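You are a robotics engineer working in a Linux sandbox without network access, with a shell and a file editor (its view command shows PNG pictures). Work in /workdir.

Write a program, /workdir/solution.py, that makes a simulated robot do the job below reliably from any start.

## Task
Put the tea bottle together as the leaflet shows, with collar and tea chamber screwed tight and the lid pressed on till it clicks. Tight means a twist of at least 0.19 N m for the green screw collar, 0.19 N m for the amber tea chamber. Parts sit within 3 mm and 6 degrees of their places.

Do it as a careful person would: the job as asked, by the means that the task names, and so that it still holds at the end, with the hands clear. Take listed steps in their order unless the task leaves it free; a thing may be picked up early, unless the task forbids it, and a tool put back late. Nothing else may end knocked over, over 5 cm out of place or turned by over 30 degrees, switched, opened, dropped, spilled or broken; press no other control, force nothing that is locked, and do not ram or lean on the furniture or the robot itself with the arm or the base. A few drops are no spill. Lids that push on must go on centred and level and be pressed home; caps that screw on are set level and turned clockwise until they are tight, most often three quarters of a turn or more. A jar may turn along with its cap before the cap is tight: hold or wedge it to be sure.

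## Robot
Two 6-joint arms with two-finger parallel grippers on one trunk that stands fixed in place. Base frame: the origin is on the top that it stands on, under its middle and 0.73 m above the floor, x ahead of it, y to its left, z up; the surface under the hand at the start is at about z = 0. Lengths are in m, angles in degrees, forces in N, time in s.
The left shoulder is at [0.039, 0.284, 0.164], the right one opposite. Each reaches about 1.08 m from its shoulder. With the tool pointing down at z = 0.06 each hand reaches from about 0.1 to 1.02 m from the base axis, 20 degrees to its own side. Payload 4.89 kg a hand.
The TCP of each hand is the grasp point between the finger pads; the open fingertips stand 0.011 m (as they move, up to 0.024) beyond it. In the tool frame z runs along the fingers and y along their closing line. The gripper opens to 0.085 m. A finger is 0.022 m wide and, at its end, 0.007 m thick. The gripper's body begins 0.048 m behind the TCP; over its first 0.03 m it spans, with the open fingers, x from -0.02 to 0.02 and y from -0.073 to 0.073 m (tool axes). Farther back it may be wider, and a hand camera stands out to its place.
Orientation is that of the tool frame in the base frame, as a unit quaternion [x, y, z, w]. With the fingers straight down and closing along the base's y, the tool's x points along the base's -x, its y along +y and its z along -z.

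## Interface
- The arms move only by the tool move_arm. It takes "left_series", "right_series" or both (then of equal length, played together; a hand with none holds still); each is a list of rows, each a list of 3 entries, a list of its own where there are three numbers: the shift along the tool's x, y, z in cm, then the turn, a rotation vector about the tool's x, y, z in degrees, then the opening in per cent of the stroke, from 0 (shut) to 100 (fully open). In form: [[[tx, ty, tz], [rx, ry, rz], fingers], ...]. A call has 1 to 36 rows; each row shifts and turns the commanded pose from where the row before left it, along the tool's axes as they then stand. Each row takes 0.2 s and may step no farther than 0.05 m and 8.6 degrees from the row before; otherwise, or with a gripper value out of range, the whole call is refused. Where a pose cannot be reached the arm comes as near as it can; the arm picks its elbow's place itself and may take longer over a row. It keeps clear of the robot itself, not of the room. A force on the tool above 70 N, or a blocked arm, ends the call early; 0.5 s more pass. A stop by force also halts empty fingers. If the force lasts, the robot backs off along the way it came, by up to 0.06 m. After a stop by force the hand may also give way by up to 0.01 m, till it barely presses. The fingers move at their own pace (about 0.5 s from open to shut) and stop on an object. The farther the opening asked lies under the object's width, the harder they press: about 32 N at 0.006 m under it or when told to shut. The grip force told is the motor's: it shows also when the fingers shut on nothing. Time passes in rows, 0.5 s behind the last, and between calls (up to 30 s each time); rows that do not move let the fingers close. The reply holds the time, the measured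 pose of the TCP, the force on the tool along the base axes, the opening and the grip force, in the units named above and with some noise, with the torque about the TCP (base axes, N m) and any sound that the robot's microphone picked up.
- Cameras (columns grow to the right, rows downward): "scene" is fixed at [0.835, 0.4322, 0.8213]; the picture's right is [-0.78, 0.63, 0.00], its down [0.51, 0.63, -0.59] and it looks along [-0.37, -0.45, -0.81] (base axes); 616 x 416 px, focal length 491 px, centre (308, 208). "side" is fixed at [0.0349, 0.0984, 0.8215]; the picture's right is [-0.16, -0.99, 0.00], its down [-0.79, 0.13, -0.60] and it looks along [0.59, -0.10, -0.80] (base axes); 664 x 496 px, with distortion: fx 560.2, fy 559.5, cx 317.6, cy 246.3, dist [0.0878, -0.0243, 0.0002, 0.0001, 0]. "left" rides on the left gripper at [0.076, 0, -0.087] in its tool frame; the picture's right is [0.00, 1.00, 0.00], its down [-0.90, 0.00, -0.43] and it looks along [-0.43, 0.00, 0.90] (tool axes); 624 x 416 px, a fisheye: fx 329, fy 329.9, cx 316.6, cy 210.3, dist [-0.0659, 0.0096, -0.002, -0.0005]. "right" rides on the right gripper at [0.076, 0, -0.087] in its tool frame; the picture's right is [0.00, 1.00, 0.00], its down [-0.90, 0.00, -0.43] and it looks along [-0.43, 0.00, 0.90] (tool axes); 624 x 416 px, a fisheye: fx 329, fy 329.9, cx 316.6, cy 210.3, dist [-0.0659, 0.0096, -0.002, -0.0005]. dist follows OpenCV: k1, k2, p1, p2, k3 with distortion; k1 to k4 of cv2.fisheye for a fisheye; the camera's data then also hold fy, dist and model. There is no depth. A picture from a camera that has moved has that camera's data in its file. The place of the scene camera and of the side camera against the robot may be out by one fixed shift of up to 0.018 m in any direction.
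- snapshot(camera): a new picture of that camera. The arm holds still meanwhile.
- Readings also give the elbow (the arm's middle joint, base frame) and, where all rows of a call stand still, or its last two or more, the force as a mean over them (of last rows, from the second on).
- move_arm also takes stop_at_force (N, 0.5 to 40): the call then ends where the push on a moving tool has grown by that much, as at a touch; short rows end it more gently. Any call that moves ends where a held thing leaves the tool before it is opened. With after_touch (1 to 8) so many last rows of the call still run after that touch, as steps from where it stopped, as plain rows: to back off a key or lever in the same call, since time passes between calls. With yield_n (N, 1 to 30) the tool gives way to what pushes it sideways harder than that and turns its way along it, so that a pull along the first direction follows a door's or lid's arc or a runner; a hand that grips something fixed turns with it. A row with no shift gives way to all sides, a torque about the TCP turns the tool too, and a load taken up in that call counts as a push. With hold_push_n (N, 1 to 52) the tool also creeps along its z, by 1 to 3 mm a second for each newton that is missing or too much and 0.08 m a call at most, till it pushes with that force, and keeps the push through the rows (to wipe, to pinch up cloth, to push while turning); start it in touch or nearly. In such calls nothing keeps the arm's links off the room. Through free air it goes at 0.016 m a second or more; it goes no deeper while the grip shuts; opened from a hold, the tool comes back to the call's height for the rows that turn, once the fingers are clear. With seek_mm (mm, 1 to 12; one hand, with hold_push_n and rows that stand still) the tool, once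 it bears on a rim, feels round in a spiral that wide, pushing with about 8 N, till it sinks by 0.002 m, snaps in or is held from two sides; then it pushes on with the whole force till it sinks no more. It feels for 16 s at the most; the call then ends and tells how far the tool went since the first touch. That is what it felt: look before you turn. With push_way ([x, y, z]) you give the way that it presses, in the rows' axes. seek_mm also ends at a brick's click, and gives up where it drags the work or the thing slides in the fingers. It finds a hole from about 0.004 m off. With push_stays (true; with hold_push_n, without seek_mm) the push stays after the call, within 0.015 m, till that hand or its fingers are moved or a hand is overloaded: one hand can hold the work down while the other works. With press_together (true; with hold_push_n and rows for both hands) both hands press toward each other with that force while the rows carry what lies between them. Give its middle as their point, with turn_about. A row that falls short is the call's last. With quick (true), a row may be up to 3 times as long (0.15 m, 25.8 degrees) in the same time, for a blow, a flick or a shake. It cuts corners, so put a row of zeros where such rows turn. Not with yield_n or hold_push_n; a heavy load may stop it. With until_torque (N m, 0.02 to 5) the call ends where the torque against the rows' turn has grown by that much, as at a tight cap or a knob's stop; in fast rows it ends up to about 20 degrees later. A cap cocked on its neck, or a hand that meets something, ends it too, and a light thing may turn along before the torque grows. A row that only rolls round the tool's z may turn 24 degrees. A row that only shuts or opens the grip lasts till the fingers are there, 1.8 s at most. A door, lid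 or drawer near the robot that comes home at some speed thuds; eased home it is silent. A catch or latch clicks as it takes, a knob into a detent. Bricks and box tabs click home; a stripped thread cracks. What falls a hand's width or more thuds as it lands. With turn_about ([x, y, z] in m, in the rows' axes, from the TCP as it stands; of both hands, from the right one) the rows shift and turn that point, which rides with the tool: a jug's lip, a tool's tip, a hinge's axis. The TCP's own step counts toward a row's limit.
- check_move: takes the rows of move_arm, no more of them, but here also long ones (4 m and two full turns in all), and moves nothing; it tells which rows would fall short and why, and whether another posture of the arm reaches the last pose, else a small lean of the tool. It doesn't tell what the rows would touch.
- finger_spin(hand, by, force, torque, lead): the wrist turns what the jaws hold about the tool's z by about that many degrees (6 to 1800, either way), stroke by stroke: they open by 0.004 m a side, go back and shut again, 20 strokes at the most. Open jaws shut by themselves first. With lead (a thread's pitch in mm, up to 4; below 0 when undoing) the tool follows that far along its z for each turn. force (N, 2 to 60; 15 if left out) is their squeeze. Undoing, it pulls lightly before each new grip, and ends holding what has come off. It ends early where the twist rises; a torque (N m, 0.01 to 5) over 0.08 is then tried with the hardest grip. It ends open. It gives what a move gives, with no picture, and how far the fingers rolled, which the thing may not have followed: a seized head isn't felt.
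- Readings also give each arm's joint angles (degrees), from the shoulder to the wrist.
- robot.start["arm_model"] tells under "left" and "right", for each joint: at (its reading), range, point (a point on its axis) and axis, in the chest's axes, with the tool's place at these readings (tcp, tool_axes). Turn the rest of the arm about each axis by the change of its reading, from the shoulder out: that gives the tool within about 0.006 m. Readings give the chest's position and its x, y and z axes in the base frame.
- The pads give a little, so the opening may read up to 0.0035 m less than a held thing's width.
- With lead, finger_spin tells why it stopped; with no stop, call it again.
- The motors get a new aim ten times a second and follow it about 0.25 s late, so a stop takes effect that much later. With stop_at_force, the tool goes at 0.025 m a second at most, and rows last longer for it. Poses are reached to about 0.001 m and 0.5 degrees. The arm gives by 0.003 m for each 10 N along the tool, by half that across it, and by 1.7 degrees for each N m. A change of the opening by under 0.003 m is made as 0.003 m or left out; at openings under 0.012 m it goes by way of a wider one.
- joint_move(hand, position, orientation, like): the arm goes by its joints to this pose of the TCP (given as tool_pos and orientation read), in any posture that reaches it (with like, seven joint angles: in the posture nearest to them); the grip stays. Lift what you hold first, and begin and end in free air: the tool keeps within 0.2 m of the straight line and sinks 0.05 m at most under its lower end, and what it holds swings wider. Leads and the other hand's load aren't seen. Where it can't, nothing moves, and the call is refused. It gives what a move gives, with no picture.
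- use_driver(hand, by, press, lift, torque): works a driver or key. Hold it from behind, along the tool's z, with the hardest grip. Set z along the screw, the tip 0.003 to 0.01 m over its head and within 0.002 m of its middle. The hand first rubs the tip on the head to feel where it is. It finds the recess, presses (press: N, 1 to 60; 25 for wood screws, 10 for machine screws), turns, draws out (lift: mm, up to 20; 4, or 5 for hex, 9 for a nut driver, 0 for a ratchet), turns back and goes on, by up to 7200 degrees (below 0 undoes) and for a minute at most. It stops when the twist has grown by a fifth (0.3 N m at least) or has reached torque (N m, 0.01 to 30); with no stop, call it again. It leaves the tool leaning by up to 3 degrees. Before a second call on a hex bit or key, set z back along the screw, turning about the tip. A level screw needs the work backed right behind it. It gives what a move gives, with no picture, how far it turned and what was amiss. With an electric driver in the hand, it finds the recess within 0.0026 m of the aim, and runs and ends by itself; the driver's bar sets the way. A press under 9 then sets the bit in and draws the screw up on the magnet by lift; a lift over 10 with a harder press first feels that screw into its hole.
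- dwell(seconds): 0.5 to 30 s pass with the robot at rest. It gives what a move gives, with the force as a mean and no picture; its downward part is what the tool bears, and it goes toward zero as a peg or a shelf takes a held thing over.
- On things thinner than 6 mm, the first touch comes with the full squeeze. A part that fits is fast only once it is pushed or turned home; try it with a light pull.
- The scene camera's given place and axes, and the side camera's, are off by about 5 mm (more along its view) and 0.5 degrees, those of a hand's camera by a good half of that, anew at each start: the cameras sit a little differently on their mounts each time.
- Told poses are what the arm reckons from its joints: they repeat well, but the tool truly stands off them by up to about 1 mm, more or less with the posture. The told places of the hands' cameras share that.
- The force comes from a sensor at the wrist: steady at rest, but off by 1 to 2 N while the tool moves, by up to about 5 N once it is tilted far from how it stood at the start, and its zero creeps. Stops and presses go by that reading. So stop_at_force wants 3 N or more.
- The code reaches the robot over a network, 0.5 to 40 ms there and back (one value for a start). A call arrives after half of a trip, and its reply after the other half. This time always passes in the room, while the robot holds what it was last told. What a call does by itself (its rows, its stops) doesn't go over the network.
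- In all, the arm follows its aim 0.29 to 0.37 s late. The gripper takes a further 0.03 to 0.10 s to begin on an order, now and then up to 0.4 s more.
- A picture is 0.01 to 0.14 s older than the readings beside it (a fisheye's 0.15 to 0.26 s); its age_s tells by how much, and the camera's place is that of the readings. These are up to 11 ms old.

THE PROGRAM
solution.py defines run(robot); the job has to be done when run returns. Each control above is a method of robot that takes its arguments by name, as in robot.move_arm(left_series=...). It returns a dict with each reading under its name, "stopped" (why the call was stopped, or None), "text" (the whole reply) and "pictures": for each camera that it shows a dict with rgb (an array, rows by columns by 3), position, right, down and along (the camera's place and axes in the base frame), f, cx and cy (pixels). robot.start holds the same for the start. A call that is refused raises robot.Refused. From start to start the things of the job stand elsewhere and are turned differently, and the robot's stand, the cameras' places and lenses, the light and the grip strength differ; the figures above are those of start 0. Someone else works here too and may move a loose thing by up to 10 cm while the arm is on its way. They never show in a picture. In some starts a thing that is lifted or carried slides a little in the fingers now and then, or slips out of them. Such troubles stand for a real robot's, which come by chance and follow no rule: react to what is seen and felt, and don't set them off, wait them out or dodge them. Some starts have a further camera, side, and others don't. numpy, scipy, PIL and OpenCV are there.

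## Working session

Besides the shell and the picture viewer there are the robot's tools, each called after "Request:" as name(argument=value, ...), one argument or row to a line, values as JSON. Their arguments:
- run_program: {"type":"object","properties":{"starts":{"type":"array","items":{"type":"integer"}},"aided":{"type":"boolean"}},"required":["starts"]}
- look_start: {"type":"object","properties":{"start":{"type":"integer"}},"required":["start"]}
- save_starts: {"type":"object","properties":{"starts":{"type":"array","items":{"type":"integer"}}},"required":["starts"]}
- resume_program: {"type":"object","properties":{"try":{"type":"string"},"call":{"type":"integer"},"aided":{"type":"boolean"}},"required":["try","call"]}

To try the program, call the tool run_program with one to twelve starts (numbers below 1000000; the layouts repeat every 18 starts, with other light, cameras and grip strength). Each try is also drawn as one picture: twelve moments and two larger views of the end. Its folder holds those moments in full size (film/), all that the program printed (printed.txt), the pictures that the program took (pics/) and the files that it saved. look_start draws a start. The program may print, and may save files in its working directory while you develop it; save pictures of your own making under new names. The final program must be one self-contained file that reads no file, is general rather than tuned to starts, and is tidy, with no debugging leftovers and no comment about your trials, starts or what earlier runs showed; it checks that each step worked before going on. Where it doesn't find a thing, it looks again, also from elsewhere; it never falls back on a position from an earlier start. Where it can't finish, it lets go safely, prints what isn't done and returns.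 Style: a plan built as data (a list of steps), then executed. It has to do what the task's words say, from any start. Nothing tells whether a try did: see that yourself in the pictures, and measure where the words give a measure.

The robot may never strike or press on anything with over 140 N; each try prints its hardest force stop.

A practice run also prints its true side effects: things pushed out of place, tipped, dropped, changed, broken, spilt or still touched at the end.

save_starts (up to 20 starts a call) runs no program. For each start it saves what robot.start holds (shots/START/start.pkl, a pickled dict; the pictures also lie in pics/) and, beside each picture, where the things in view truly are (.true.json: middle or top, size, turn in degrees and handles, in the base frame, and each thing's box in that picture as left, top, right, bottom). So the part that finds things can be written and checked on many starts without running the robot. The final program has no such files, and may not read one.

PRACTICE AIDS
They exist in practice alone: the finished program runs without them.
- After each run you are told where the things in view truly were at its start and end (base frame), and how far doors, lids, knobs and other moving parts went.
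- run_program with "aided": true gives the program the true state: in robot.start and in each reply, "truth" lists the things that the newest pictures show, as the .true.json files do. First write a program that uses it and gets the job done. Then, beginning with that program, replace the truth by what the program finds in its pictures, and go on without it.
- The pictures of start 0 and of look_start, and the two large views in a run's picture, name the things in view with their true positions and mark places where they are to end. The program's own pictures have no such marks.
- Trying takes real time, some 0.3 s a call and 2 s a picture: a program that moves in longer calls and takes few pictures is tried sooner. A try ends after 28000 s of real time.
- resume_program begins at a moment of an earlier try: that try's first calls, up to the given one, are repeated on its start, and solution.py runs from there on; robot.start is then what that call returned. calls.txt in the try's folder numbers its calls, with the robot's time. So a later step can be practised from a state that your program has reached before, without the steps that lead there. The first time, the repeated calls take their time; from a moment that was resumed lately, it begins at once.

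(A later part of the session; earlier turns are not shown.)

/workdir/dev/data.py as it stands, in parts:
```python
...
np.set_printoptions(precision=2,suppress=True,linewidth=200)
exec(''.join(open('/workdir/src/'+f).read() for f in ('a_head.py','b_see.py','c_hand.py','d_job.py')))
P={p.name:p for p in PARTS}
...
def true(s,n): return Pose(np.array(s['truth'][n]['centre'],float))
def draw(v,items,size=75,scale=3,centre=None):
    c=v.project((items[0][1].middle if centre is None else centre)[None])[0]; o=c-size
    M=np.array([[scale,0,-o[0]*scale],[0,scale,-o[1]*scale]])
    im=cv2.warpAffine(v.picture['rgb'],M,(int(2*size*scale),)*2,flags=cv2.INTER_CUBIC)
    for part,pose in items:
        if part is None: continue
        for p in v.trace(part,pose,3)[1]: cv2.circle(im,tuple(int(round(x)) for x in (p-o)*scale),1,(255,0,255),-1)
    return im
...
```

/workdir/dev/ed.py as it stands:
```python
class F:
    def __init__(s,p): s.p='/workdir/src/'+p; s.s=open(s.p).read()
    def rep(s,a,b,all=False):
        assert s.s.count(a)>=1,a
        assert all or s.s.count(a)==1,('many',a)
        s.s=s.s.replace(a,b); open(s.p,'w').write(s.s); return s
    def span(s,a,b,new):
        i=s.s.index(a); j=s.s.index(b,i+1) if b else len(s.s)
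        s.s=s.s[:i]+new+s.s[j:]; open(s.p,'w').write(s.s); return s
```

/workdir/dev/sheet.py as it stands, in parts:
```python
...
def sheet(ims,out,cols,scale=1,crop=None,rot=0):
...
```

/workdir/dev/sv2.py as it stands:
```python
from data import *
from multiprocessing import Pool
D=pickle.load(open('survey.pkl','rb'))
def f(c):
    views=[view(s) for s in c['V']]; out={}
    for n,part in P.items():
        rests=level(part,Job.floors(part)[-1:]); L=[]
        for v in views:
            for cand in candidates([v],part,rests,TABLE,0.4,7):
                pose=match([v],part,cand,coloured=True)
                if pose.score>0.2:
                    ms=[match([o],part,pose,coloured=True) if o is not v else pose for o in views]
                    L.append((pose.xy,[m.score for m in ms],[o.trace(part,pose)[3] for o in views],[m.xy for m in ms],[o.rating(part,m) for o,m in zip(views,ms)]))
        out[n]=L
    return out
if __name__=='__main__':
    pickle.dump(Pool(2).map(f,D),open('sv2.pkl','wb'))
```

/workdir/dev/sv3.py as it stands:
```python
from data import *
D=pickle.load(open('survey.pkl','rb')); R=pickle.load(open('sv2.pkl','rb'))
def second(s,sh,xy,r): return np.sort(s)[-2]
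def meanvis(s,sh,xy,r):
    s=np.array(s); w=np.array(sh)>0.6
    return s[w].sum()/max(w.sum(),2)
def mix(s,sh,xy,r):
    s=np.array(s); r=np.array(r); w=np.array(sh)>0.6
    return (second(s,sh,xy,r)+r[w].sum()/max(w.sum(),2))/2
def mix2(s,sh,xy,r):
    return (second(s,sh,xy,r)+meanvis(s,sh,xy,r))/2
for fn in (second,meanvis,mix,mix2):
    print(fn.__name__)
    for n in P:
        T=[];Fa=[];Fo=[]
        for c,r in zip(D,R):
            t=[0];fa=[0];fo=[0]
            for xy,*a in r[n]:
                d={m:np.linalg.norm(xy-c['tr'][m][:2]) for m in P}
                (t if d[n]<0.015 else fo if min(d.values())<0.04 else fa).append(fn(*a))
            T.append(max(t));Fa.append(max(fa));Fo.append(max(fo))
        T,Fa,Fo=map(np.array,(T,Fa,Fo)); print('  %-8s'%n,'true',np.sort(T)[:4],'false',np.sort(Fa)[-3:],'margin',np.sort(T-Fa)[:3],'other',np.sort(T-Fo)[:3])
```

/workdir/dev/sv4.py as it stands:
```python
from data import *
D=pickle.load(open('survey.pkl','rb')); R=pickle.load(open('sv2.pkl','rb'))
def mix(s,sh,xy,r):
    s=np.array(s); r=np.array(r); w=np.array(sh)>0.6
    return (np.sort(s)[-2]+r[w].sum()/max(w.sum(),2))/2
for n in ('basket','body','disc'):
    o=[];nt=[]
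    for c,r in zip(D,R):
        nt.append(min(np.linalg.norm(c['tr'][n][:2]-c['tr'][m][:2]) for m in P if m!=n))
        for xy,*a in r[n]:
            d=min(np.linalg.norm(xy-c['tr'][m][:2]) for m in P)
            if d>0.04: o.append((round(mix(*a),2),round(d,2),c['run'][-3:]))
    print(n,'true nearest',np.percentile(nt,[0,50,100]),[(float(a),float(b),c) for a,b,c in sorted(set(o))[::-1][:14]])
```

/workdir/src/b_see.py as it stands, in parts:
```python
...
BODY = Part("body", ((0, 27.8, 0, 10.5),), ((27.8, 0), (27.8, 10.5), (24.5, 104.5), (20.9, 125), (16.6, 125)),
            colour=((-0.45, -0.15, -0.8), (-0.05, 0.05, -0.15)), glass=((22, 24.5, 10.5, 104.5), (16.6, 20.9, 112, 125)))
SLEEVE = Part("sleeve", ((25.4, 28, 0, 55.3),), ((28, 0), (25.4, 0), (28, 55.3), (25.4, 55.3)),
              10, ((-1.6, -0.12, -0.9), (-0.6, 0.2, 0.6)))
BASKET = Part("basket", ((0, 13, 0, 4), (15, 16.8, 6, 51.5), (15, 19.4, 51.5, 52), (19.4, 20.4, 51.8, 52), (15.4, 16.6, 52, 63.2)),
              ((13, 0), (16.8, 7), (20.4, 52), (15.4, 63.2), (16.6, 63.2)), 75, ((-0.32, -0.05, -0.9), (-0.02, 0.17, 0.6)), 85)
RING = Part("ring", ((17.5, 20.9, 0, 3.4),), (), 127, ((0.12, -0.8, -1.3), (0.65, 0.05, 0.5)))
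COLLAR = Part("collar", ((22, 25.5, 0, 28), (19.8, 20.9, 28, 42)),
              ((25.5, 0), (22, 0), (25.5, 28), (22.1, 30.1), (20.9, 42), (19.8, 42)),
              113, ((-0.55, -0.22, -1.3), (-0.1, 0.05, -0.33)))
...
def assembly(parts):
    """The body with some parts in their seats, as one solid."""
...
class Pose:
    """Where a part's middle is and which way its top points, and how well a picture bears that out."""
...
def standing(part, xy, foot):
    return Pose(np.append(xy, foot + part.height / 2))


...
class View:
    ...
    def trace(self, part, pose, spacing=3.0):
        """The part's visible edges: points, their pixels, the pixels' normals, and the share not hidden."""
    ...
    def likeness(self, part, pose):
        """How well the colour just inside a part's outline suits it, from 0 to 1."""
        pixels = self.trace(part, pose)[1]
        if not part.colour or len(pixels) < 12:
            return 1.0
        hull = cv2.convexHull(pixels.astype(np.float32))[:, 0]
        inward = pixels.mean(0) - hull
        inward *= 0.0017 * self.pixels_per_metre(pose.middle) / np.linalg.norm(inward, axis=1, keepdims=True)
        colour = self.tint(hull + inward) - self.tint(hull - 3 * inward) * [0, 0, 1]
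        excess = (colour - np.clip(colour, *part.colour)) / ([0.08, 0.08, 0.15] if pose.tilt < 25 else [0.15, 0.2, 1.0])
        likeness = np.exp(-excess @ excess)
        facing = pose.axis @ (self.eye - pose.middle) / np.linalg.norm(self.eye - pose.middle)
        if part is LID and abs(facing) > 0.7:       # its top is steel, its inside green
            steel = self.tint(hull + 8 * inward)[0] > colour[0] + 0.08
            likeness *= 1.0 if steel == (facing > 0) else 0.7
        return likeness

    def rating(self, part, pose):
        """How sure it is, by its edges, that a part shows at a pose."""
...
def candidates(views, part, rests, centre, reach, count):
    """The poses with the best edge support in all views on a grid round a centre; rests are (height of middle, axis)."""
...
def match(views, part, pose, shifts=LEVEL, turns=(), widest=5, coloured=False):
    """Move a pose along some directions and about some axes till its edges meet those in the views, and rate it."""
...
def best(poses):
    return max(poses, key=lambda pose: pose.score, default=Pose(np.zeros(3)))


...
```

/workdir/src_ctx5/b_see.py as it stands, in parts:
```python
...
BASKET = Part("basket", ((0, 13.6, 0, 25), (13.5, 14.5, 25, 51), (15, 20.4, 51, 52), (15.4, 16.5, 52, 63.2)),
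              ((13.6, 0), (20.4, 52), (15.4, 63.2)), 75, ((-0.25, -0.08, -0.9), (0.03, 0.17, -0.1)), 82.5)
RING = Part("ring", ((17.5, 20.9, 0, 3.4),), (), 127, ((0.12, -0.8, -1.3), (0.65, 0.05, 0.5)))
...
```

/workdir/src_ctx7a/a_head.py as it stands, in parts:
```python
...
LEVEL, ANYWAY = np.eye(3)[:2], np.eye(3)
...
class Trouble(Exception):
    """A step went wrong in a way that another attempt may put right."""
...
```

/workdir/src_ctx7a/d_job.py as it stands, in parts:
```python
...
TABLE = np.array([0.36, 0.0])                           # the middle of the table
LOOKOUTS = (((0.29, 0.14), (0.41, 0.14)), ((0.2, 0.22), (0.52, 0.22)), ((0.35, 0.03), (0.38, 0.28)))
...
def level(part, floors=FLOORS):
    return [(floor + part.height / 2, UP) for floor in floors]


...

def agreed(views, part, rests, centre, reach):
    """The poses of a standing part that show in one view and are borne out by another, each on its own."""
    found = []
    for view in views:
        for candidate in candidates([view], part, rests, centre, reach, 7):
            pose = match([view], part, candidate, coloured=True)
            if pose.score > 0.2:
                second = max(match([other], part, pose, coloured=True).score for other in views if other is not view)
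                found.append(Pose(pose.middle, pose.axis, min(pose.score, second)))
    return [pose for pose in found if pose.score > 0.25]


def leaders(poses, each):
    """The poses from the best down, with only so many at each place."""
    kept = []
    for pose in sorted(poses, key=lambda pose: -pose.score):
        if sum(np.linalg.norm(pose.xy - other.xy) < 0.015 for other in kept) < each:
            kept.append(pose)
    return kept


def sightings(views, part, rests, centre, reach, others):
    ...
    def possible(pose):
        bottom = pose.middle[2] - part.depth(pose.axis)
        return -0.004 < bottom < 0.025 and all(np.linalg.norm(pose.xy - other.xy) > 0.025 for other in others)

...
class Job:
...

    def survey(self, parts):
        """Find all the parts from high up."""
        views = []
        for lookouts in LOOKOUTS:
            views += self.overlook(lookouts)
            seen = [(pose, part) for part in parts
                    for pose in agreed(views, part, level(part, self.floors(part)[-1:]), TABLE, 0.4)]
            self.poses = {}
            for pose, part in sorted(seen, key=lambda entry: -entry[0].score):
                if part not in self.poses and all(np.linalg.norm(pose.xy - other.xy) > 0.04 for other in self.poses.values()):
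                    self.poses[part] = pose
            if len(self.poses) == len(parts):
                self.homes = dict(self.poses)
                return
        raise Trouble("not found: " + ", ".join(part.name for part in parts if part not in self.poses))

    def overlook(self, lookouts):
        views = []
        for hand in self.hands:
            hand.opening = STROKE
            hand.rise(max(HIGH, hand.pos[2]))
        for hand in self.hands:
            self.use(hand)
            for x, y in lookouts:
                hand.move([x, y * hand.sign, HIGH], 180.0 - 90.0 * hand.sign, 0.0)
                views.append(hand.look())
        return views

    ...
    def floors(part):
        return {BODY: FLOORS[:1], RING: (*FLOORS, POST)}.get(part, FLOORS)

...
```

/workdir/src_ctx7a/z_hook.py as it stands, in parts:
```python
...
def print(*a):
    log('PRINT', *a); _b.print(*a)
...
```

```bash
cd /workdir/dev; python3 - <<'EOF'
from ed import F
f=F('d_job.py')
f.span('def agreed(','def leaders(','''def agreed(views, part, rests, centre, reach):
    """The poses of a standing part that show in one view and are borne out by the others, each on its own."""
    found = []
    for view in views:
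        for candidate in candidates([view], part, rests, centre, reach, 7):
            pose = match([view], part, candidate, coloured=True)
            if pose.score > 0.2:
                matches = [(other, match([other], part, pose, coloured=True)) for other in views]
                second = sorted(seen.score for _, seen in matches)[-2]
                ratings = [other.rating(part, seen) for other, seen in matches if other.trace(part, pose)[3] > 0.6]
                if second > 0.25:
                    found.append(Pose(pose.middle, pose.axis, (second + sum(ratings) / max(len(ratings), 2)) / 2))
    return found


def apart(pose, others):
    """The distance from a pose to the nearest of some others."""
    return min((np.linalg.norm(pose.xy - other.xy) for other in others if other is not pose), default=np.inf)


''')
f.rep("return -0.004 < bottom < 0.025 and all(np.linalg.norm(pose.xy - other.xy) > 0.025 for other in others)","return -0.004 < bottom < 0.025 and apart(pose, others) > 0.025")
f.span('    def survey(','    def overlook(','''    def survey(self, parts):
        """Find all the parts from high up. They are laid out together, so a find far from the rest counts less."""
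        views = []
        for lookouts in LOOKOUTS:
            views += self.overlook(lookouts)
            seen = [(part, pose) for part in parts
                    for pose in agreed(views, part, level(part, self.floors(part)[-1:]), TABLE, 0.4)]
            found = self.poses = {}
            while seen:
                part, pose = max(seen, key=lambda find: find[1].score - np.clip(apart(find[1], found.values()), 0.12, 0.24))
                found[part] = pose
                seen = [(other, there) for other, there in seen if other is not part and apart(there, [pose]) > 0.04]
            together = all(apart(pose, found.values()) < 0.19 for pose in found.values())
            if len(found) == len(parts) and (together or lookouts is LOOKOUTS[-1]):
                self.homes = dict(found)
                return
        raise Trouble("not found: " + ", ".join(part.name for part in parts if part not in self.poses))

''')
EOF
cat > t2.py <<'EOF'
from data import *
ims=[]
for run in ('036_start406','036_start403'):
    vs=[v for v in views(run,'line_up ') if v.s['truth']['collar']['centre'][2]>0.15 and v.s['truth']['collar']['centre'][2]<0.2][:4]
    B=assembly([BODY,SLEEVE,BASKET,RING])
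    for v in vs[:2]:
        c=match([v],COLLAR,true(v.s,'collar'),ANYWAY); v.screens=[(COLLAR,c)]
        t=true(v.s,'body'); o=[]
        for d in ((0,0),(1,0),(-1,0),(0,1),(0,-1),(2,2),(-2,-2)):
            m=match([v],B,standing(B,t.xy+np.array(d)/1000,0)); o.append('%s %.2f'%((m.xy-t.xy)*1000,m.score))
        print(run,*o)
        ims.append(draw(v,[(B,m)],60,4,m.middle+[0,0,.04])); 
    ims.append(draw(v,[(None,m)],60,4,m.middle+[0,0,.04]))
sheet(ims,'../v/a.png',3)
EOF
python3 t2.py
```

```text
036_start406 [ 0.45 -0.53] 0.53 [ 0.63 -0.37] 0.53 [-0.53  0.24] 0.51 [-0.48  0.32] 0.51 [ 0.46 -0.52] 0.53 [1.21 1.13] 0.44 [-0.36 -0.94] 0.48
036_start406 [ 0.29 -0.31] 0.53 [ 0.73 -0.01] 0.53 [-0.44  0.52] 0.49 [-0.25  0.79] 0.48 [ 0.31 -0.31] 0.53 [0.94 0.46] 0.51 [-1.08 -0.99] 0.41
036_start403 [ 0.05 -0.19] 0.57 [ 0.07 -0.21] 0.56 [-1.11 -0.28] 0.57 [-0.08 -0.09] 0.56 [ 0.18 -0.35] 0.55 [1.45 1.75] 0.36 [-1.   -1.19] 0.56
036_start403 [-0.2  -0.05] 0.56 [-0.17 -0.09] 0.56 [-1.27 -0.18] 0.56 [-0.21 -0.01] 0.55 [-0.03 -0.36] 0.55 [1.72 1.74] 0.39 [-1.09 -1.17] 0.56
```

View /workdir/v/a.png

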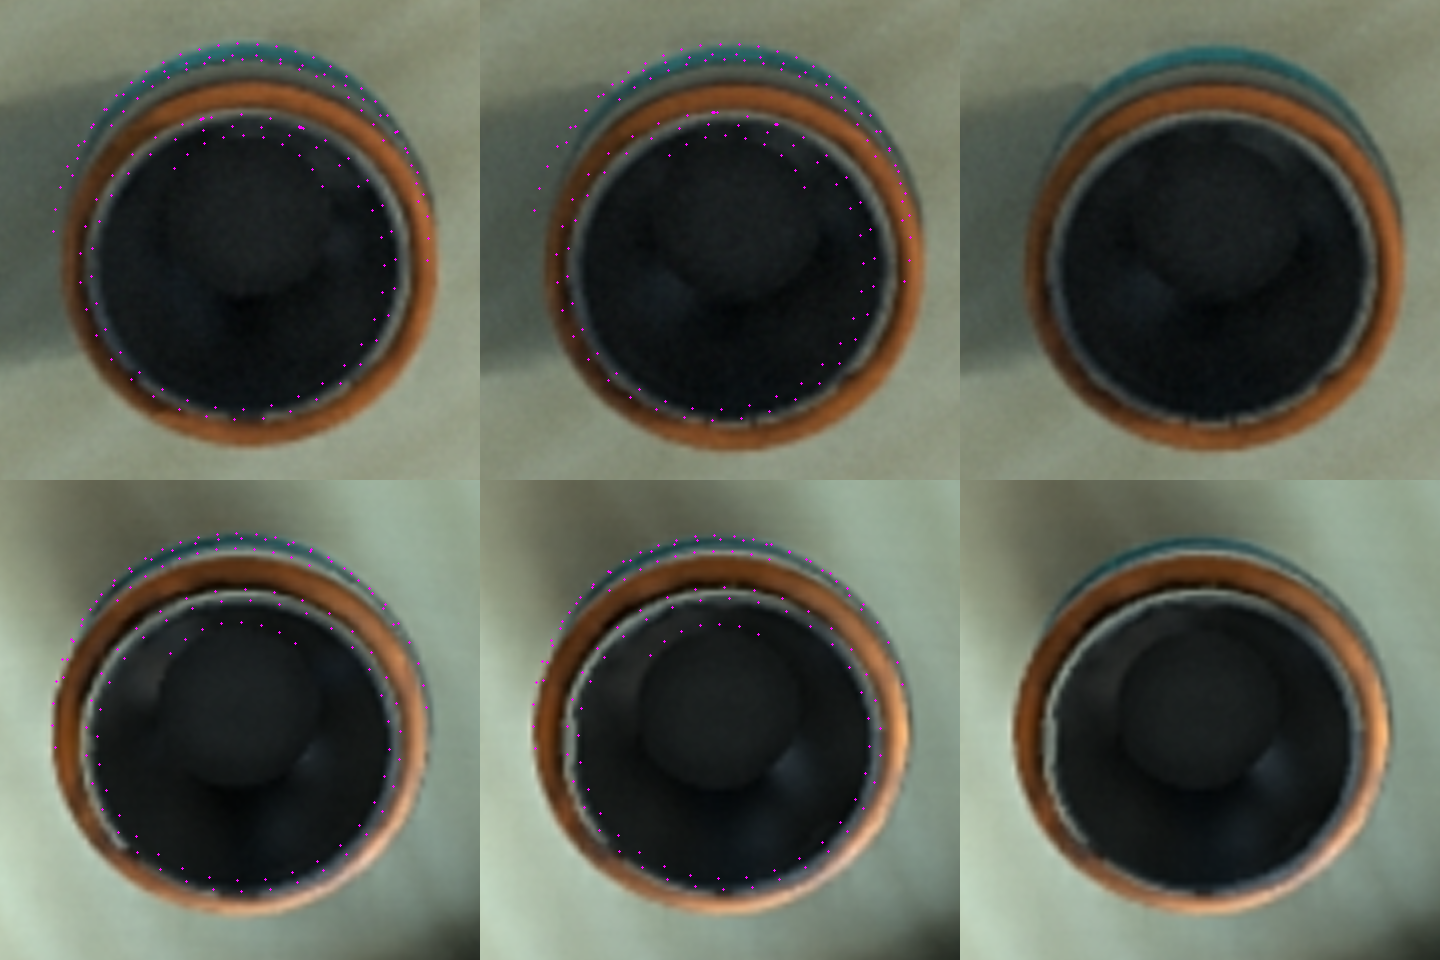

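```bash
cd /workdir/dev; cat > t3.py <<'EOF'
from data import *
from dataclasses import replace
V=[];W=[]
for d in sorted(glob.glob('/workdir/runs/03[46]*')):
    run=d.split('/')[-1]; vs=views(run,'line_up ')
    for n,L in (('collar',V),('ring',W)):
        k=[v for v in vs if 0.15<v.s['truth'][n]['centre'][2]<0.2][:2]
        for v in k:
            c=match([v],P[n],true(v.s,n),ANYWAY); v.screens=[(P[n],c)]; L.append(v)
B0=replace(BASKET,edges=BASKET.edges[:-1]); R1=replace(RING,edges=((20.9,1.9),))
for name,parts,L in (('now',[BASKET,RING],V),('A',[B0,RING],V),('B',[B0,R1],V),('C',[BASKET,R1],V),('ring now',[BASKET],W),('ring A',[B0],W)):
    B=assembly([BODY,SLEEVE]+parts); sp=[];er=[];sc=[]
    for v in L:
        t=true(v.s,'body'); ms=[]
        for d in ((0,0),(.7,0),(-.7,0),(0,.7),(0,-.7),(.7,.7)):
            ms.append(best(match([v],B,p) for p in candidates([v],B,level(B,(0,)),t.xy+np.array(d)/1000,0,3)))
        e=np.array([m.xy-t.xy for m in ms])*1000; sp.append(np.ptp(e,0).max()); er.append(np.linalg.norm(e,axis=1).max()); sc.append(min(m.score for m in ms))
    print(name,len(L),'spread',np.percentile(sp,[50,80,95,100]),'err',np.percentile(er,[50,80,95,100]),'score',np.percentile(sc,[0,50]))
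EOF
python3 t3.py; sed -i 's/(15.4, 63.2), (16.6, 63.2)), 75/(15.4, 63.2)), 75/' ../src/b_see.py; python3 ev.py basket; K=near python3 ev.py basket; sed -i 's/(15.4, 63.2)), 75/(15.4, 63.2), (16.6, 63.2)), 75/' ../src/b_see.py;  python3 ev.py basket; K=near python3 ev.py basket
```

```text
now 48 spread [0.87 1.2  1.32 1.45] err [1.38 1.63 1.92 2.24] score [0.47 0.54]
A 48 spread [0.05 0.38 0.72 1.8 ] err [1.03 1.51 1.78 3.94] score [0.49 0.54]
B 48 spread [0.18 0.65 1.01 2.08] err [1.14 1.46 1.92 4.17] score [0.43 0.54]
C 48 spread [0.87 1.18 1.37 1.43] err [1.45 1.72 1.97 2.14] score [0.47 0.53]
ring now 48 spread [0.06 0.66 1.02 1.44] err [1.03 1.42 1.88 2.44] score [0.44 0.53]
ring A 48 spread [0.01 0.1  1.31 1.58] err [0.99 1.34 1.59 2.49] score [0.44 0.56]
time 8.006216406822205
basket 12 / 12 true [0.32 0.36 0.4 ] false [0.26 0.28 0.33] 
    90(t86) 0.32 near 0.00(86) far 0.32(z-3 t140)
    109(t86) 0.36 near 0.00(83) far 0.33(z4 t63)
time 4.969486323269931
basket 11 / 11 true [0.31 0.37 0.42] false [0.23 0.27 0.29] 
    
time 8.847731073697409
basket 12 / 12 true [0.35 0.35 0.39] false [0.28 0.3  0.33] 
    
time 5.519281343980269
basket 11 / 11 true [0.32 0.37 0.44] false [0.21 0.26 0.27] 
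    
```

```bash
cd /workdir/dev; sed -i 's/(15.4, 63.2), (16.6, 63.2)), 75/(15.4, 63.2)), 75/' ../src/b_see.py; cat > t3.py <<'EOF'
from data import *
ims=[]
for d in sorted(glob.glob('/workdir/runs/03[46]*')):
    run=d.split('/')[-1]; vs=views(run,'line_up ')
    for n,parts in (('collar',[BASKET,RING]),('ring',[BASKET])):
        B=assembly([BODY,SLEEVE]+parts)
        k=[v for v in vs if 0.15<v.s['truth'][n]['centre'][2]<0.2][:2]
        for v in k:
            c=match([v],P[n],true(v.s,n),ANYWAY); v.screens=[(P[n],c)]
            t=true(v.s,'body'); ms=[]
            for d in ((0,0),(.7,0),(-.7,0),(0,.7),(0,-.7),(.7,.7)):
                ms.append(best(match([v],B,p) for p in candidates([v],B,level(B,(0,)),t.xy+np.array(d)/1000,0,3)))
            e=np.array([m.xy-t.xy for m in ms])*1000; i=np.linalg.norm(e,axis=1).argmax()
            if np.linalg.norm(e[i])>1.9:
                print(run,n,e[i],np.round([m.score for m in ms],2),'load err',(c.xy-true(v.s,n).xy)*1000,'basket',v.s['truth']['basket'],t.xy); ims.append(draw(v,[(B,ms[i])],60,3,ms[i].middle+[0,0,.04]))
sheet(ims,'../v/a.png',4)
EOF
python3 t3.py | cut -c1-330
```

```text
036_start400 collar [ 1.2  -1.96] [0.57 0.56 0.56 0.57 0.57 0.57] load err [ 0.76 -0.3 ] basket {'name': 'steel strainer basket', 'centre': [0.44, -0.064, 0.107], 'size': [0.041, 0.041, 0.063], 'yaw': 104.0, 'tilt': 0, 'foot_top_z': [0.075, 0.138]} [ 0.44 -0.06]
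036_start400 collar [ 2.3 -3.2] [0.49 0.6  0.6  0.6  0.6  0.59] load err [ 0.52 -0.28] basket {'name': 'steel strainer basket', 'centre': [0.44, -0.064, 0.107], 'size': [0.041, 0.041, 0.063], 'yaw': 104.0, 'tilt': 0, 'foot_top_z': [0.075, 0.138]} [ 0.44 -0.06]
036_start400 ring [-2.21 -1.09] [0.59 0.59 0.6  0.59 0.59 0.59] load err [-1.48 -0.77] basket {'name': 'steel strainer basket', 'centre': [0.44, -0.065, 0.107], 'size': [0.041, 0.041, 0.063], 'yaw': 104.0, 'tilt': 0, 'foot_top_z': [0.075, 0.138]} [ 0.44 -0.06]
036_start400 ring [-2.13 -1.29] [0.61 0.61 0.61 0.61 0.61 0.61] load err [-1.61 -0.3 ] basket {'name': 'steel strainer basket', 'centre': [0.44, -0.065, 0.107], 'size': [0.041, 0.041, 0.063], 'yaw': 104.0, 'tilt': 0, 'foot_top_z': [0.075, 0.138]} [ 0.44 -0.06]
```

View /workdir/v/a.png

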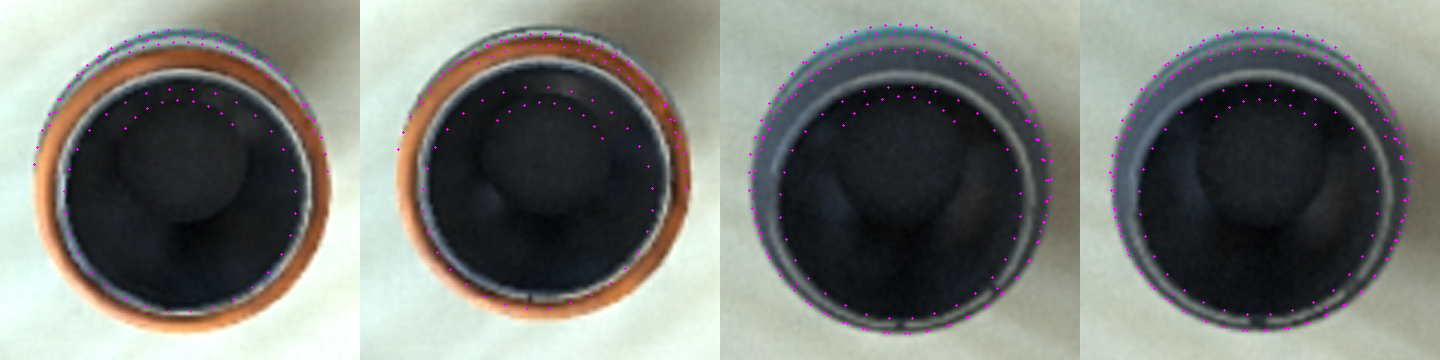

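```bash
cd /workdir; awk '/-- set_down/{f=1} f{print} /> search collar/{if(f)exit}' runs/036_start403/log.txt | grep -v 'snap' | cut -c1-150 | head -50
```

```text
-- set_down 
     > choose collar right h285 p-0 room 15.0 at [231. 162.  38.]
#254 t341 R n1 | 215.2 91.3 223.4 h239 l0.3 F[-0.6,-0.1,0.4] T-0.01 c43.0 w50.4 g28.0 
     ~ collar [0.215,0.091,0.213] tilt 0 yaw -77.0
#255 t344 R n9 | 232.1 161.7 223.3 h285 l0.1 F[0.0,-0.7,0.7] T0.00 c43.0 w50.4 g28.4 
     ~ collar [0.232,0.162,0.213] tilt 0 yaw -31.0
#256 t346 R n7 | 231.6 161.6 58.1 h285 l0.5 F[0.1,-0.3,0.9] T0.01 c43.0 w50.4 g28.3 
     ~ collar [0.232,0.162,0.048] tilt 0 yaw -31.0
#257 t348 R n6 saf=3.0| 231.5 161.9 38.1 h285 l0.5 F[0.0,-0.3,1.7] T0.00 c43.0 w50.4 g28.6 r6: TOUCH
     ~ collar [0.232,0.162,0.028] tilt 0 yaw -31.0
#258 t349 R n3 | 231.5 161.9 38.1 h285 l0.5 F[0.0,-0.8,1.2] T0.00 c64.0 w64.8 g0.0 
#259 t351 R n5 | 231.5 162.0 88.2 h285 l0.4 F[-0.1,-0.6,0.1] T-0.02 c64.0 w64.8 g0.0 
===== put collar
-- approach collar
-- search collar
#260 t353 R n9 | 231.6 162.2 330.3 h285 l0.4 F[-0.6,-1.0,0.7] T-0.02 c64.0 w64.8 g0.0 
#261 t357 R n17 | 470.5 -289.6 350.9 h179 l0.4 F[-0.4,0.4,0.6] T0.00 c64.0 w64.8 g0.2 
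#262 t363 L n23 | 230.6 161.4 350.1 h29 l0.3 F[0.4,0.8,-0.8] T0.00 c85.0 w85.2 g0.0 
#263 t364 L n5 | 231.8 161.9 250.4 h29 l0.2 F[0.9,0.1,-0.4] T0.01 c85.0 w85.2 g0.1 
#266 t370 L n19 | 231.6 162.0 250.2 h149 l0.0 F[0.2,-0.1,-0.8] T0.00 c85.0 w85.2 g0.1 
#269 t375 L n19 | 231.4 162.1 250.2 h270 l0.2 F[0.6,-0.2,-0.3] T0.01 c85.0 w85.2 g0.1 
#272 t396 L n35 | 231.5 161.7 250.1 h29 l0.3 F[-0.3,-0.2,-0.8] T0.00 c85.0 w85.2 g0.1 
#273 t397 L n5 | 232.1 161.9 150.2 h29 l0.2 F[0.2,0.1,-0.6] T0.00 c85.0 w85.2 g0.1 
#276 t403 L n19 | 232.0 161.9 149.9 h150 l0.2 F[0.5,-0.1,-0.3] T0.01 c85.0 w85.2 g0.1 
#279 t408 L n18 | 232.0 162.0 150.0 h269 l0.2 F[0.4,0.3,-0.6] T0.00 c85.0 w85.2 g0.0 
#282 t417 L n7 | 230.8 162.8 329.9 h269 l0.3 F[0.1,0.2,-1.1] T0.00 c85.0 w85.2 g0.1 
#283 t418 R n1 | 470.3 -289.3 350.9 h179 l0.5 F[0.0,0.6,0.7] T0.00 c85.0 w85.2 g0.0 
#284 t424 L n26 | 290.1 140.2 329.5 h90 l0.3 F[0.3,0.5,-1.0] T0.00 c85.0 w85.2 g0.1 
#287 t427 L n6 | 410.3 140.4 330.6 h90 l0.2 F[0.2,0.0,-0.9] T0.01 c85.0 w85.2 g0.0 
#290 t429 L n1 | 410.2 140.4 330.6 h90 l0.2 F[0.4,0.0,-1.1] T0.02 c85.0 w85.2 g0.2 
#291 t433 L n15 | 469.6 290.0 350.6 h181 l0.3 F[0.0,-0.2,-1.0] T0.01 c85.0 w85.2 g0.0 
#292 t437 R n15 | 289.9 -140.0 331.3 h270 l0.1 F[0.3,-0.6,0.1] T-0.01 c85.0 w85.2 g0.0 
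#295 t440 R n5 | 410.1 -139.5 330.1 h270 l0.4 F[-0.6,-0.3,0.1] T0.00 c85.0 w85.2 g0.1 
#298 t467 R n1 | 410.0 -139.5 330.0 h270 l0.2 F[0.0,-0.2,0.0] T-0.01 c85.0 w85.2 g0.0 
#299 t471 R n15 | 469.2 -289.9 349.1 h179 l0.5 F[0.8,0.3,0.4] T-0.01 c85.0 w85.2 g0.1 
#300 t476 L n23 | 231.1 160.3 350.0 h29 l0.5 F[0.8,0.6,-1.2] T0.01 c85.0 w85.2 g0.0 
#301 t479 L n8 | 230.3 160.4 150.0 h29 l0.1 F[0.1,1.1,-0.5] T0.02 c85.0 w85.2 g0.0 
#304 t484 L n18 | 230.2 161.1 149.9 h149 l0.2 F[0.2,0.9,-0.2] T0.01 c85.0 w85.2 g0.0 
#307 t489 L n19 | 230.5 161.2 150.0 h269 l0.4 F[0.6,0.2,-1.2] T0.01 c85.0 w85.2 g0.0 
#310 t499 L n7 | 230.2 161.5 330.1 h269 l0.4 F[0.5,0.0,-1.4] T0.00 c85.0 w85.2 g0.1 
#311 t503 L n14 | 470.2 290.0 351.2 h181 l0.1 F[0.4,0.1,-0.6] T0.01 c85.0 w85.2 g0.0 
#312 t507 R n19 | 148.1 -296.3 348.9 h55 l0.3 F[0.8,0.0,0.6] T0.00 c85.0 w85.2 g0.1 
#313 t509 R n5 | 147.9 -294.7 253.3 h55 l0.3 F[-0.5,-0.1,0.5] T0.01 c85.0 w85.2 g0.1 right hand out of reach,approached as far as the arm can: row 5 (
#316 t511 R n18 | 147.8 -294.7 253.3 h56 l0.3 F[-0.1,-0.2,0.7] T0.01 c85.0 w85.2 g0.1 right hand out of reach,approached as far as the arm can: row 2 
#319 t513 R n34 | 147.8 -294.7 253.4 h56 l0.3 F[-0.3,-0.2,1.0] T0.01 c85.0 w85.2 g0.0 right hand out of reach,approached as far as the arm can: row 1 
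     > search collar [ 151.9 -292.    47.5] tilt 97.4 sc 0.45 ERR [ -80.1 -454.    19.5] ttilt 0
```

```bash
cd /workdir; grep -c 'out of reach' runs/03[456]*/log.txt | grep -v ':0'; grep -h 'out of reach' runs/03[46]*/log.txt | cut -c1-330 | sed 's/F\[.*g0\.[0-9]//' | head -12; grep -h 'REACH' runs/029*/log.txt runs/03[0-3]*/log.txt 2>/dev/null | sort -u | head -20
```

```text
runs/035_start304/log.txt:1
runs/035_start305/log.txt:1
runs/036_start403/log.txt:42
#313 t509 R n5 | 147.9 -294.7 253.3 h55 l0.3  right hand out of reach,approached as far as the arm can: row 5 (row 5: the arm would meet the robot's body; short by 0.012 m and 0.0 degrees)
#316 t511 R n18 | 147.8 -294.7 253.3 h56 l0.3  right hand out of reach,approached as far as the arm can: row 2 (row 2: the arm would meet the robot's body; short by 0.001 m and 7.0 degrees)
#319 t513 R n34 | 147.8 -294.7 253.4 h56 l0.3  right hand out of reach,approached as far as the arm can: row 1 (row 1: the arm would meet the robot's body; short by 0.0 m and 3.0 degrees)
#334 t539 R n19 | 151.5 -292.7 249.8 h58 l0.1  right hand out of reach,approached as far as the arm can: row 2 (row 2: the arm would meet the robot's body; short by 0.0 m and 7.0 degrees)
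#337 t541 R n34 | 151.5 -292.7 249.8 h58 l0.1  right hand out of reach,approached as far as the arm can: row 1 (row 1: the arm would meet the robot's body; short by 0.0 m and 3.0 degrees)
#340 t554 R n1 | 151.5 -292.7 249.8 h58 l0.1  right hand out of reach,approached as far as the arm can: row 1 (row 1: the arm would meet the robot's body; short by 0.017 m and 2.0 degrees)
#343 t557 R n18 | 151.5 -292.7 249.8 h58 l0.1  right hand out of reach,approached as far as the arm can: row 2 (row 2: the arm would meet the robot's body; short by 0.001 m and 7.0 degrees)
#346 t558 R n34 | 151.5 -292.7 249.8 h58 l0.1  right hand out of reach,approached as far as the arm can: row 1 (row 1: the arm would meet the robot's body; short by 0.0 m and 3.0 degrees)
#349 t566 R n1 | 151.5 -292.7 249.8 h58 l0.1  right hand out of reach,approached as far as the arm can: row 1 (row 1: the arm would meet the robot's body; short by 0.023 m and 6.0 degrees)
#350 t567 R n1 | 151.5 -292.7 249.8 h58 l0.1  right hand out of reach,approached as far as the arm can: row 1 (row 1: the arm would meet the robot's body; short by 0.025 m and 6.0 degrees)
#353 t570 R n18 | 151.5 -292.7 249.8 h58 l0.1  right hand out of reach,approached as far as the arm can: row 2 (row 2: the arm would meet the robot's body; short by 0.002 m and 7.0 degrees)
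#356 t572 R n34 | 151.5 -292.7 249.8 h58 l0.1  right hand out of reach,approached as far as the arm can: row 2 (row 2: the arm would meet the robot's body; short by 0.001 m and 7.0 degrees)
REACH left -0.1 .#######
REACH left -0.1 ..######
REACH left -0.2 .....##.
REACH left 0.0 ...#####
REACH left 0.1 ########
REACH left 0.2 ....####
REACH right -0.1 ########
REACH right -0.2 ....####
REACH right 0.0 ...#####
REACH right 0.1 .#######
REACH right 0.2 .....##.
```

```bash
cd /workdir/dev; cp ../src/b_see.py /tmp/b_see.bak; cp sv2.pkl sv2_old.pkl; python3 - <<'EOF'
from ed import F
F('b_see.py').rep("([0.08, 0.08, 0.15] if pose.tilt < 25 else [0.15, 0.2, 1.0])","([0.08, 0.08, 100] if pose.tilt < 25 else [0.15, 0.2, 100])")
EOF
python3 sv2.py; python3 sv3.py | sed -n '/^mix$/,/mix2/p'; python3 sv4.py | cut -c1-300
```

```text
mix
  body     true [0.35 0.35 0.36 0.36] false [0.28 0.3  0.3 ] margin [0.1  0.14 0.14] other [0.06 0.09 0.1 ]
  sleeve   true [0.45 0.47 0.48 0.49] false [0.12 0.12 0.12] margin [0.34 0.37 0.39] other [0.3  0.43 0.45]
  basket   true [0.4  0.44 0.45 0.46] false [0.4  0.4  0.41] margin [0.04 0.06 0.11] other [0.08 0.11 0.11]
  ring     true [0.45 0.48 0.49 0.49] false [0.16 0.17 0.18] margin [0.33 0.35 0.35] other [0.22 0.24 0.27]
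  collar   true [0.46 0.5  0.5  0.52] false [0.31 0.32 0.32] margin [0.2  0.23 0.25] other [0.12 0.13 0.14]
  disc     true [0.42 0.43 0.44 0.46] false [0.29 0.29 0.31] margin [0.16 0.2  0.21] other [0.12 0.12 0.14]
  chamber  true [0.33 0.38 0.4  0.41] false [0.11 0.14 0.18] margin [0.29 0.33 0.34] other [0.22 0.25 0.27]
  lid      true [0.39 0.45 0.45 0.5 ] false [0.23 0.24 0.24] margin [0.22 0.31 0.31] other [0.03 0.07 0.11]
mix2
basket true nearest [0.08 0.08 0.08] [(0.41, 0.15, '200'), (0.4, 0.22, '309'), (0.4, 0.21, 'rt5'), (0.39, 0.22, '309'), (0.39, 0.21, 'rt3'), (0.39, 0.21, '311'), (0.39, 0.21, '203'), (0.39, 0.2, '401'), (0.39, 0.2, '211'), (0.38, 0.22, 'rt3'), (0.38, 0.21, 'rt5'), (0.38, 0.21, 'rt3'), (0.38, 0.21, '
body true nearest [0.11 0.14 0.16] [(0.3, 0.38, '309'), (0.3, 0.36, 'rt3'), (0.29, 0.36, 'rt3'), (0.28, 0.43, '211'), (0.28, 0.42, '211'), (0.28, 0.39, '409'), (0.28, 0.35, 'rt3'), (0.26, 0.37, '309'), (0.25, 0.41, '309'), (0.25, 0.39, '301'), (0.25, 0.39, '211'), (0.25, 0.33, '208'), (0.25, 0.17, '
disc true nearest [0.08 0.08 0.08] [(0.31, 0.23, '201'), (0.3, 0.23, '201'), (0.29, 0.35, '411'), (0.29, 0.29, 'rt2'), (0.29, 0.23, 'rt3'), (0.29, 0.23, '309'), (0.29, 0.04, '401'), (0.28, 0.43, '202'), (0.28, 0.35, '401'), (0.27, 0.51, '207'), (0.27, 0.44, '406'), (0.27, 0.28, '309'), (0.27, 0.2, '
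```

```bash
cd /workdir; awk '/===== straighten/{f=1} /===== put lid/{f=0} f{print}' runs/036_start400/log.txt | grep -v 'snap' | cut -c1-130 | head -60; grep 'calibrate' runs/036_start400/log.txt | cut -c1-200
```

```text
===== straighten disc
#470 t650 L n9 | 505.6 -113.0 245.3 h141 l0.2 F[0.3,1.2,1.4] T-0.01 c85.0 w84.8 g0.0 
#471 t650 L n1 | 505.9 -113.1 240.2 h141 l0.2 F[0.2,1.0,0.8] T0.02 c85.0 w85.1 g0.0 
     > knob_offset  2.3 true 6
#474 t653 L n5 | 505.8 -112.9 330.1 h141 l0.4 F[-0.2,0.1,0.3] T-0.01 c85.0 w85.1 g0.1 
#475 t656 L n13 | 470.2 290.4 351.6 h181 l0.1 F[0.4,0.8,1.5] T-0.01 c85.0 w85.1 g0.1 
#476 t659 R n9 | 512.7 -37.1 350.9 h207 l0.2 F[0.7,-0.1,0.9] T0.00 c85.0 w85.1 g0.0 
#477 t660 R n5 | 513.1 -37.1 240.3 h207 l0.0 F[0.8,0.4,1.0] T0.02 c85.0 w85.1 g0.1 
     > knob_offset  2.2 true 6
#480 t662 R n1 | 513.1 -36.8 250.9 h207 l0.0 F[1.2,0.2,0.7] T-0.02 c85.0 w85.1 g0.1 
#481 t665 R n11 | 398.7 -67.4 251.4 h267 l0.3 F[0.8,0.3,0.8] T0.01 c85.0 w85.1 g0.1 
#482 t666 R n1 | 399.5 -66.7 234.4 h267 l0.2 F[1.0,0.0,1.2] T0.03 c85.0 w85.1 g0.1 
#483 t668 R n5 | 399.4 -66.3 210.7 h267 l20.0 F[-0.4,0.2,1.2] T0.00 c85.0 w85.1 g0.1 
#484 t670 R n11 saf=3.0| 415.7 -66.4 162.6 h267 l20.0 F[-0.5,-0.4,1.4] T0.02 c85.0 w85.1 g0.0 
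#485 t671 R n1 saf=3.0| 411.7 -67.4 163.1 h267 l20.0 F[0.2,-0.1,1.5] T0.00 c85.0 w85.1 g0.0 
     ~ ring [0.448,-0.069,0.129] tilt 1 yaw 52.0
     ~ disc [0.448,-0.068,0.156] tilt 5 yaw -17.0
     ~ collar [0.448,-0.068,0.134] tilt 1 yaw 23.0
     ~ chamber [0.448,-0.068,0.172] tilt 1 yaw 49.0
#486 t672 R n1 saf=3.0| 416.3 -67.6 161.5 h267 l19.9 F[-0.6,0.6,1.4] T-0.03 c85.0 w85.1 g0.0 
     ~ ring [0.45,-0.069,0.129] tilt 0 yaw 52.0
     ~ disc [0.451,-0.068,0.156] tilt 6 yaw -17.0
     ~ collar [0.45,-0.068,0.134] tilt 0 yaw 23.0
     ~ chamber [0.45,-0.068,0.171] tilt 0 yaw 49.0
#487 t674 R n6 | 398.8 -66.5 210.5 h267 l20.0 F[-0.4,0.4,0.9] T-0.05 c85.0 w85.1 g0.0 
#488 t676 R n5 | 398.9 -66.3 235.4 h267 l0.2 F[1.1,0.3,0.4] T-0.01 c85.0 w85.1 g0.1 
#489 t676 R n1 | 399.1 -66.4 240.5 h267 l0.3 F[0.6,0.1,0.1] T-0.01 c85.0 w85.1 g0.1 
#490 t679 R n10 | 511.1 -36.4 240.1 h207 l0.5 F[0.8,0.1,0.7] T0.00 c85.0 w85.1 g0.1 
#491 t680 R n1 | 510.1 -37.4 240.8 h208 l0.2 F[0.7,0.2,1.0] T-0.02 c85.0 w85.1 g0.1 
     > knob_offset  2.0 true 6
#494 t682 R n1 | 510.2 -37.3 250.1 h208 l0.2 F[1.2,-0.2,0.6] T-0.02 c85.0 w85.1 g0.1 
#495 t685 R n11 | 398.7 -71.7 251.4 h273 l0.1 F[1.1,0.2,1.3] T0.00 c85.0 w85.1 g0.1 
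#496 t686 R n1 | 399.1 -71.3 234.9 h273 l0.1 F[0.6,0.4,1.3] T0.02 c85.0 w85.1 g0.0 
#497 t687 R n5 | 399.1 -71.5 209.7 h273 l20.0 F[-0.5,-0.3,1.2] T0.01 c85.0 w85.1 g0.1 
#498 t690 R n10 saf=3.0| 416.6 -70.8 163.1 h273 l20.0 F[-0.6,-0.1,1.5] T-0.01 c85.0 w85.1 g0.0 
#499 t691 R n1 saf=3.0| 412.2 -70.7 163.2 h273 l20.0 F[0.4,-0.1,2.2] T-0.01 c85.0 w85.1 g0.2 
     ~ disc [0.449,-0.068,0.156] tilt 5 yaw -17.0
     ~ chamber [0.448,-0.068,0.171] tilt 1 yaw 49.0
#500 t692 R n1 saf=3.0| 415.4 -70.3 162.3 h273 l20.0 F[-1.0,0.0,1.3] T-0.02 c85.0 w85.1 g0.0 
     ~ disc [0.451,-0.068,0.156] tilt 6 yaw -17.0
     ~ chamber [0.45,-0.068,0.171] tilt 0 yaw 49.0
#501 t693 R n6 | 399.9 -71.6 209.9 h273 l20.0 F[-0.3,0.1,0.9] T-0.02 c85.0 w85.1 g0.2 
#502 t695 R n5 | 397.9 -71.3 235.1 h273 l0.5 F[0.3,0.0,0.3] T-0.01 c85.0 w85.1 g0.0 
#503 t696 R n1 | 397.8 -71.3 240.2 h273 l0.5 F[1.1,0.0,0.8] T0.00 c85.0 w85.1 g0.0 
#504 t699 R n11 | 510.7 -37.1 240.7 h207 l0.3 F[0.6,-0.2,0.9] T-0.01 c85.0 w85.1 g0.1 
#505 t700 R n1 | 510.8 -35.5 240.9 h207 l0.3 F[1.2,-0.1,0.9] T0.00 c85.0 w85.1 g0.1 
     > knob_offset  2.1 true 6
#508 t701 R n1 | 510.7 -35.8 251.0 h207 l0.2 F[0.3,0.4,0.6] T-0.02 c85.0 w85.1 g0.1 
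#509 t704 R n11 | 398.7 -69.9 250.2 h271 l0.2 F[1.3,-0.3,0.6] T-0.01 c85.0 w85.1 g0.0 
#510 t705 R n1 | 399.5 -69.3 235.6 h270 l0.2 F[0.4,0.4,1.2] T0.01 c85.0 w85.1 g0.0 
#511 t707 R n5 | 398.9 -69.1 209.7 h270 l20.2 F[-0.5,-0.2,1.3] T0.00 c85.0 w85.1 g0.1 
#512 t709 R n10 saf=3.0| 415.8 -68.5 162.2 h271 l20.1 F[-0.7,-0.1,1.5] T0.01 c85.0 w85.1 g0.1 
#513 t710 R n1 saf=3.0| 412.1 -69.2 163.5 h270 l20.2 F[0.2,0.2,2.2] T0.00 c85.0 w85.1 g0.3 
     ~ disc [0.449,-0.068,0.156] tilt 5 yaw -16.0
#514 t711 R n1 saf=3.0| 415.9 -69.7 162.3 h271 l20.1 F[-0.7,0.3,1.5] T-0.03 c85.0 w85.1 g0.1 
     ~ disc [0.451,-0.068,0.156] tilt 5 yaw -17.0
#515 t713 R n6 | 398.6 -69.5 210.5 h271 l20.1 F[-0.4,-0.2,0.7] T-0.02 c85.0 w85.1 g0.0 
#516 t714 R n5 | 399.0 -69.5 234.5 h270 l0.3 F[0.3,-0.1,0.9] T-0.01 c85.0 w85.1 g0.1 
#517 t715 R n1 | 399.1 -69.5 241.2 h270 l0.3 F[0.6,-0.1,0.8] T-0.02 c85.0 w85.1 g0.1 
#518 t718 R n11 | 510.8 -36.5 241.1 h207 l0.2 F[0.6,0.2,0.9] T-0.01 c85.0 w85.1 g0.1 
===== calibrate left
#24 snap left [4] calibrate left
#27 snap left [5] calibrate left
#30 snap left [6] calibrate left
#33 snap left [7] calibrate left
#36 snap left [8] calibrate left
     > calibrate left [ 1.1  0.7  7.5 -2.2  5.  -2.1] body [440.8 -65.4  62.5] tilt 0.0 sc 0.00 ERR [ 0.8 -1.4 -0.5] ttilt 0
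===== calibrate right
#42 snap right [9] calibrate right
#45 snap right [10] calibrate right
#48 snap right [11] calibrate right
#51 snap right [12] calibrate right
#54 snap right [13] calibrate right
     > calibrate right [ 0.7 -0.4  3.7 -3.   2.6  1.1] body [438.  -64.9  62.5] tilt 0.0 sc 0.00 ERR [-2.  -0.9 -0.5] ttilt 0
```

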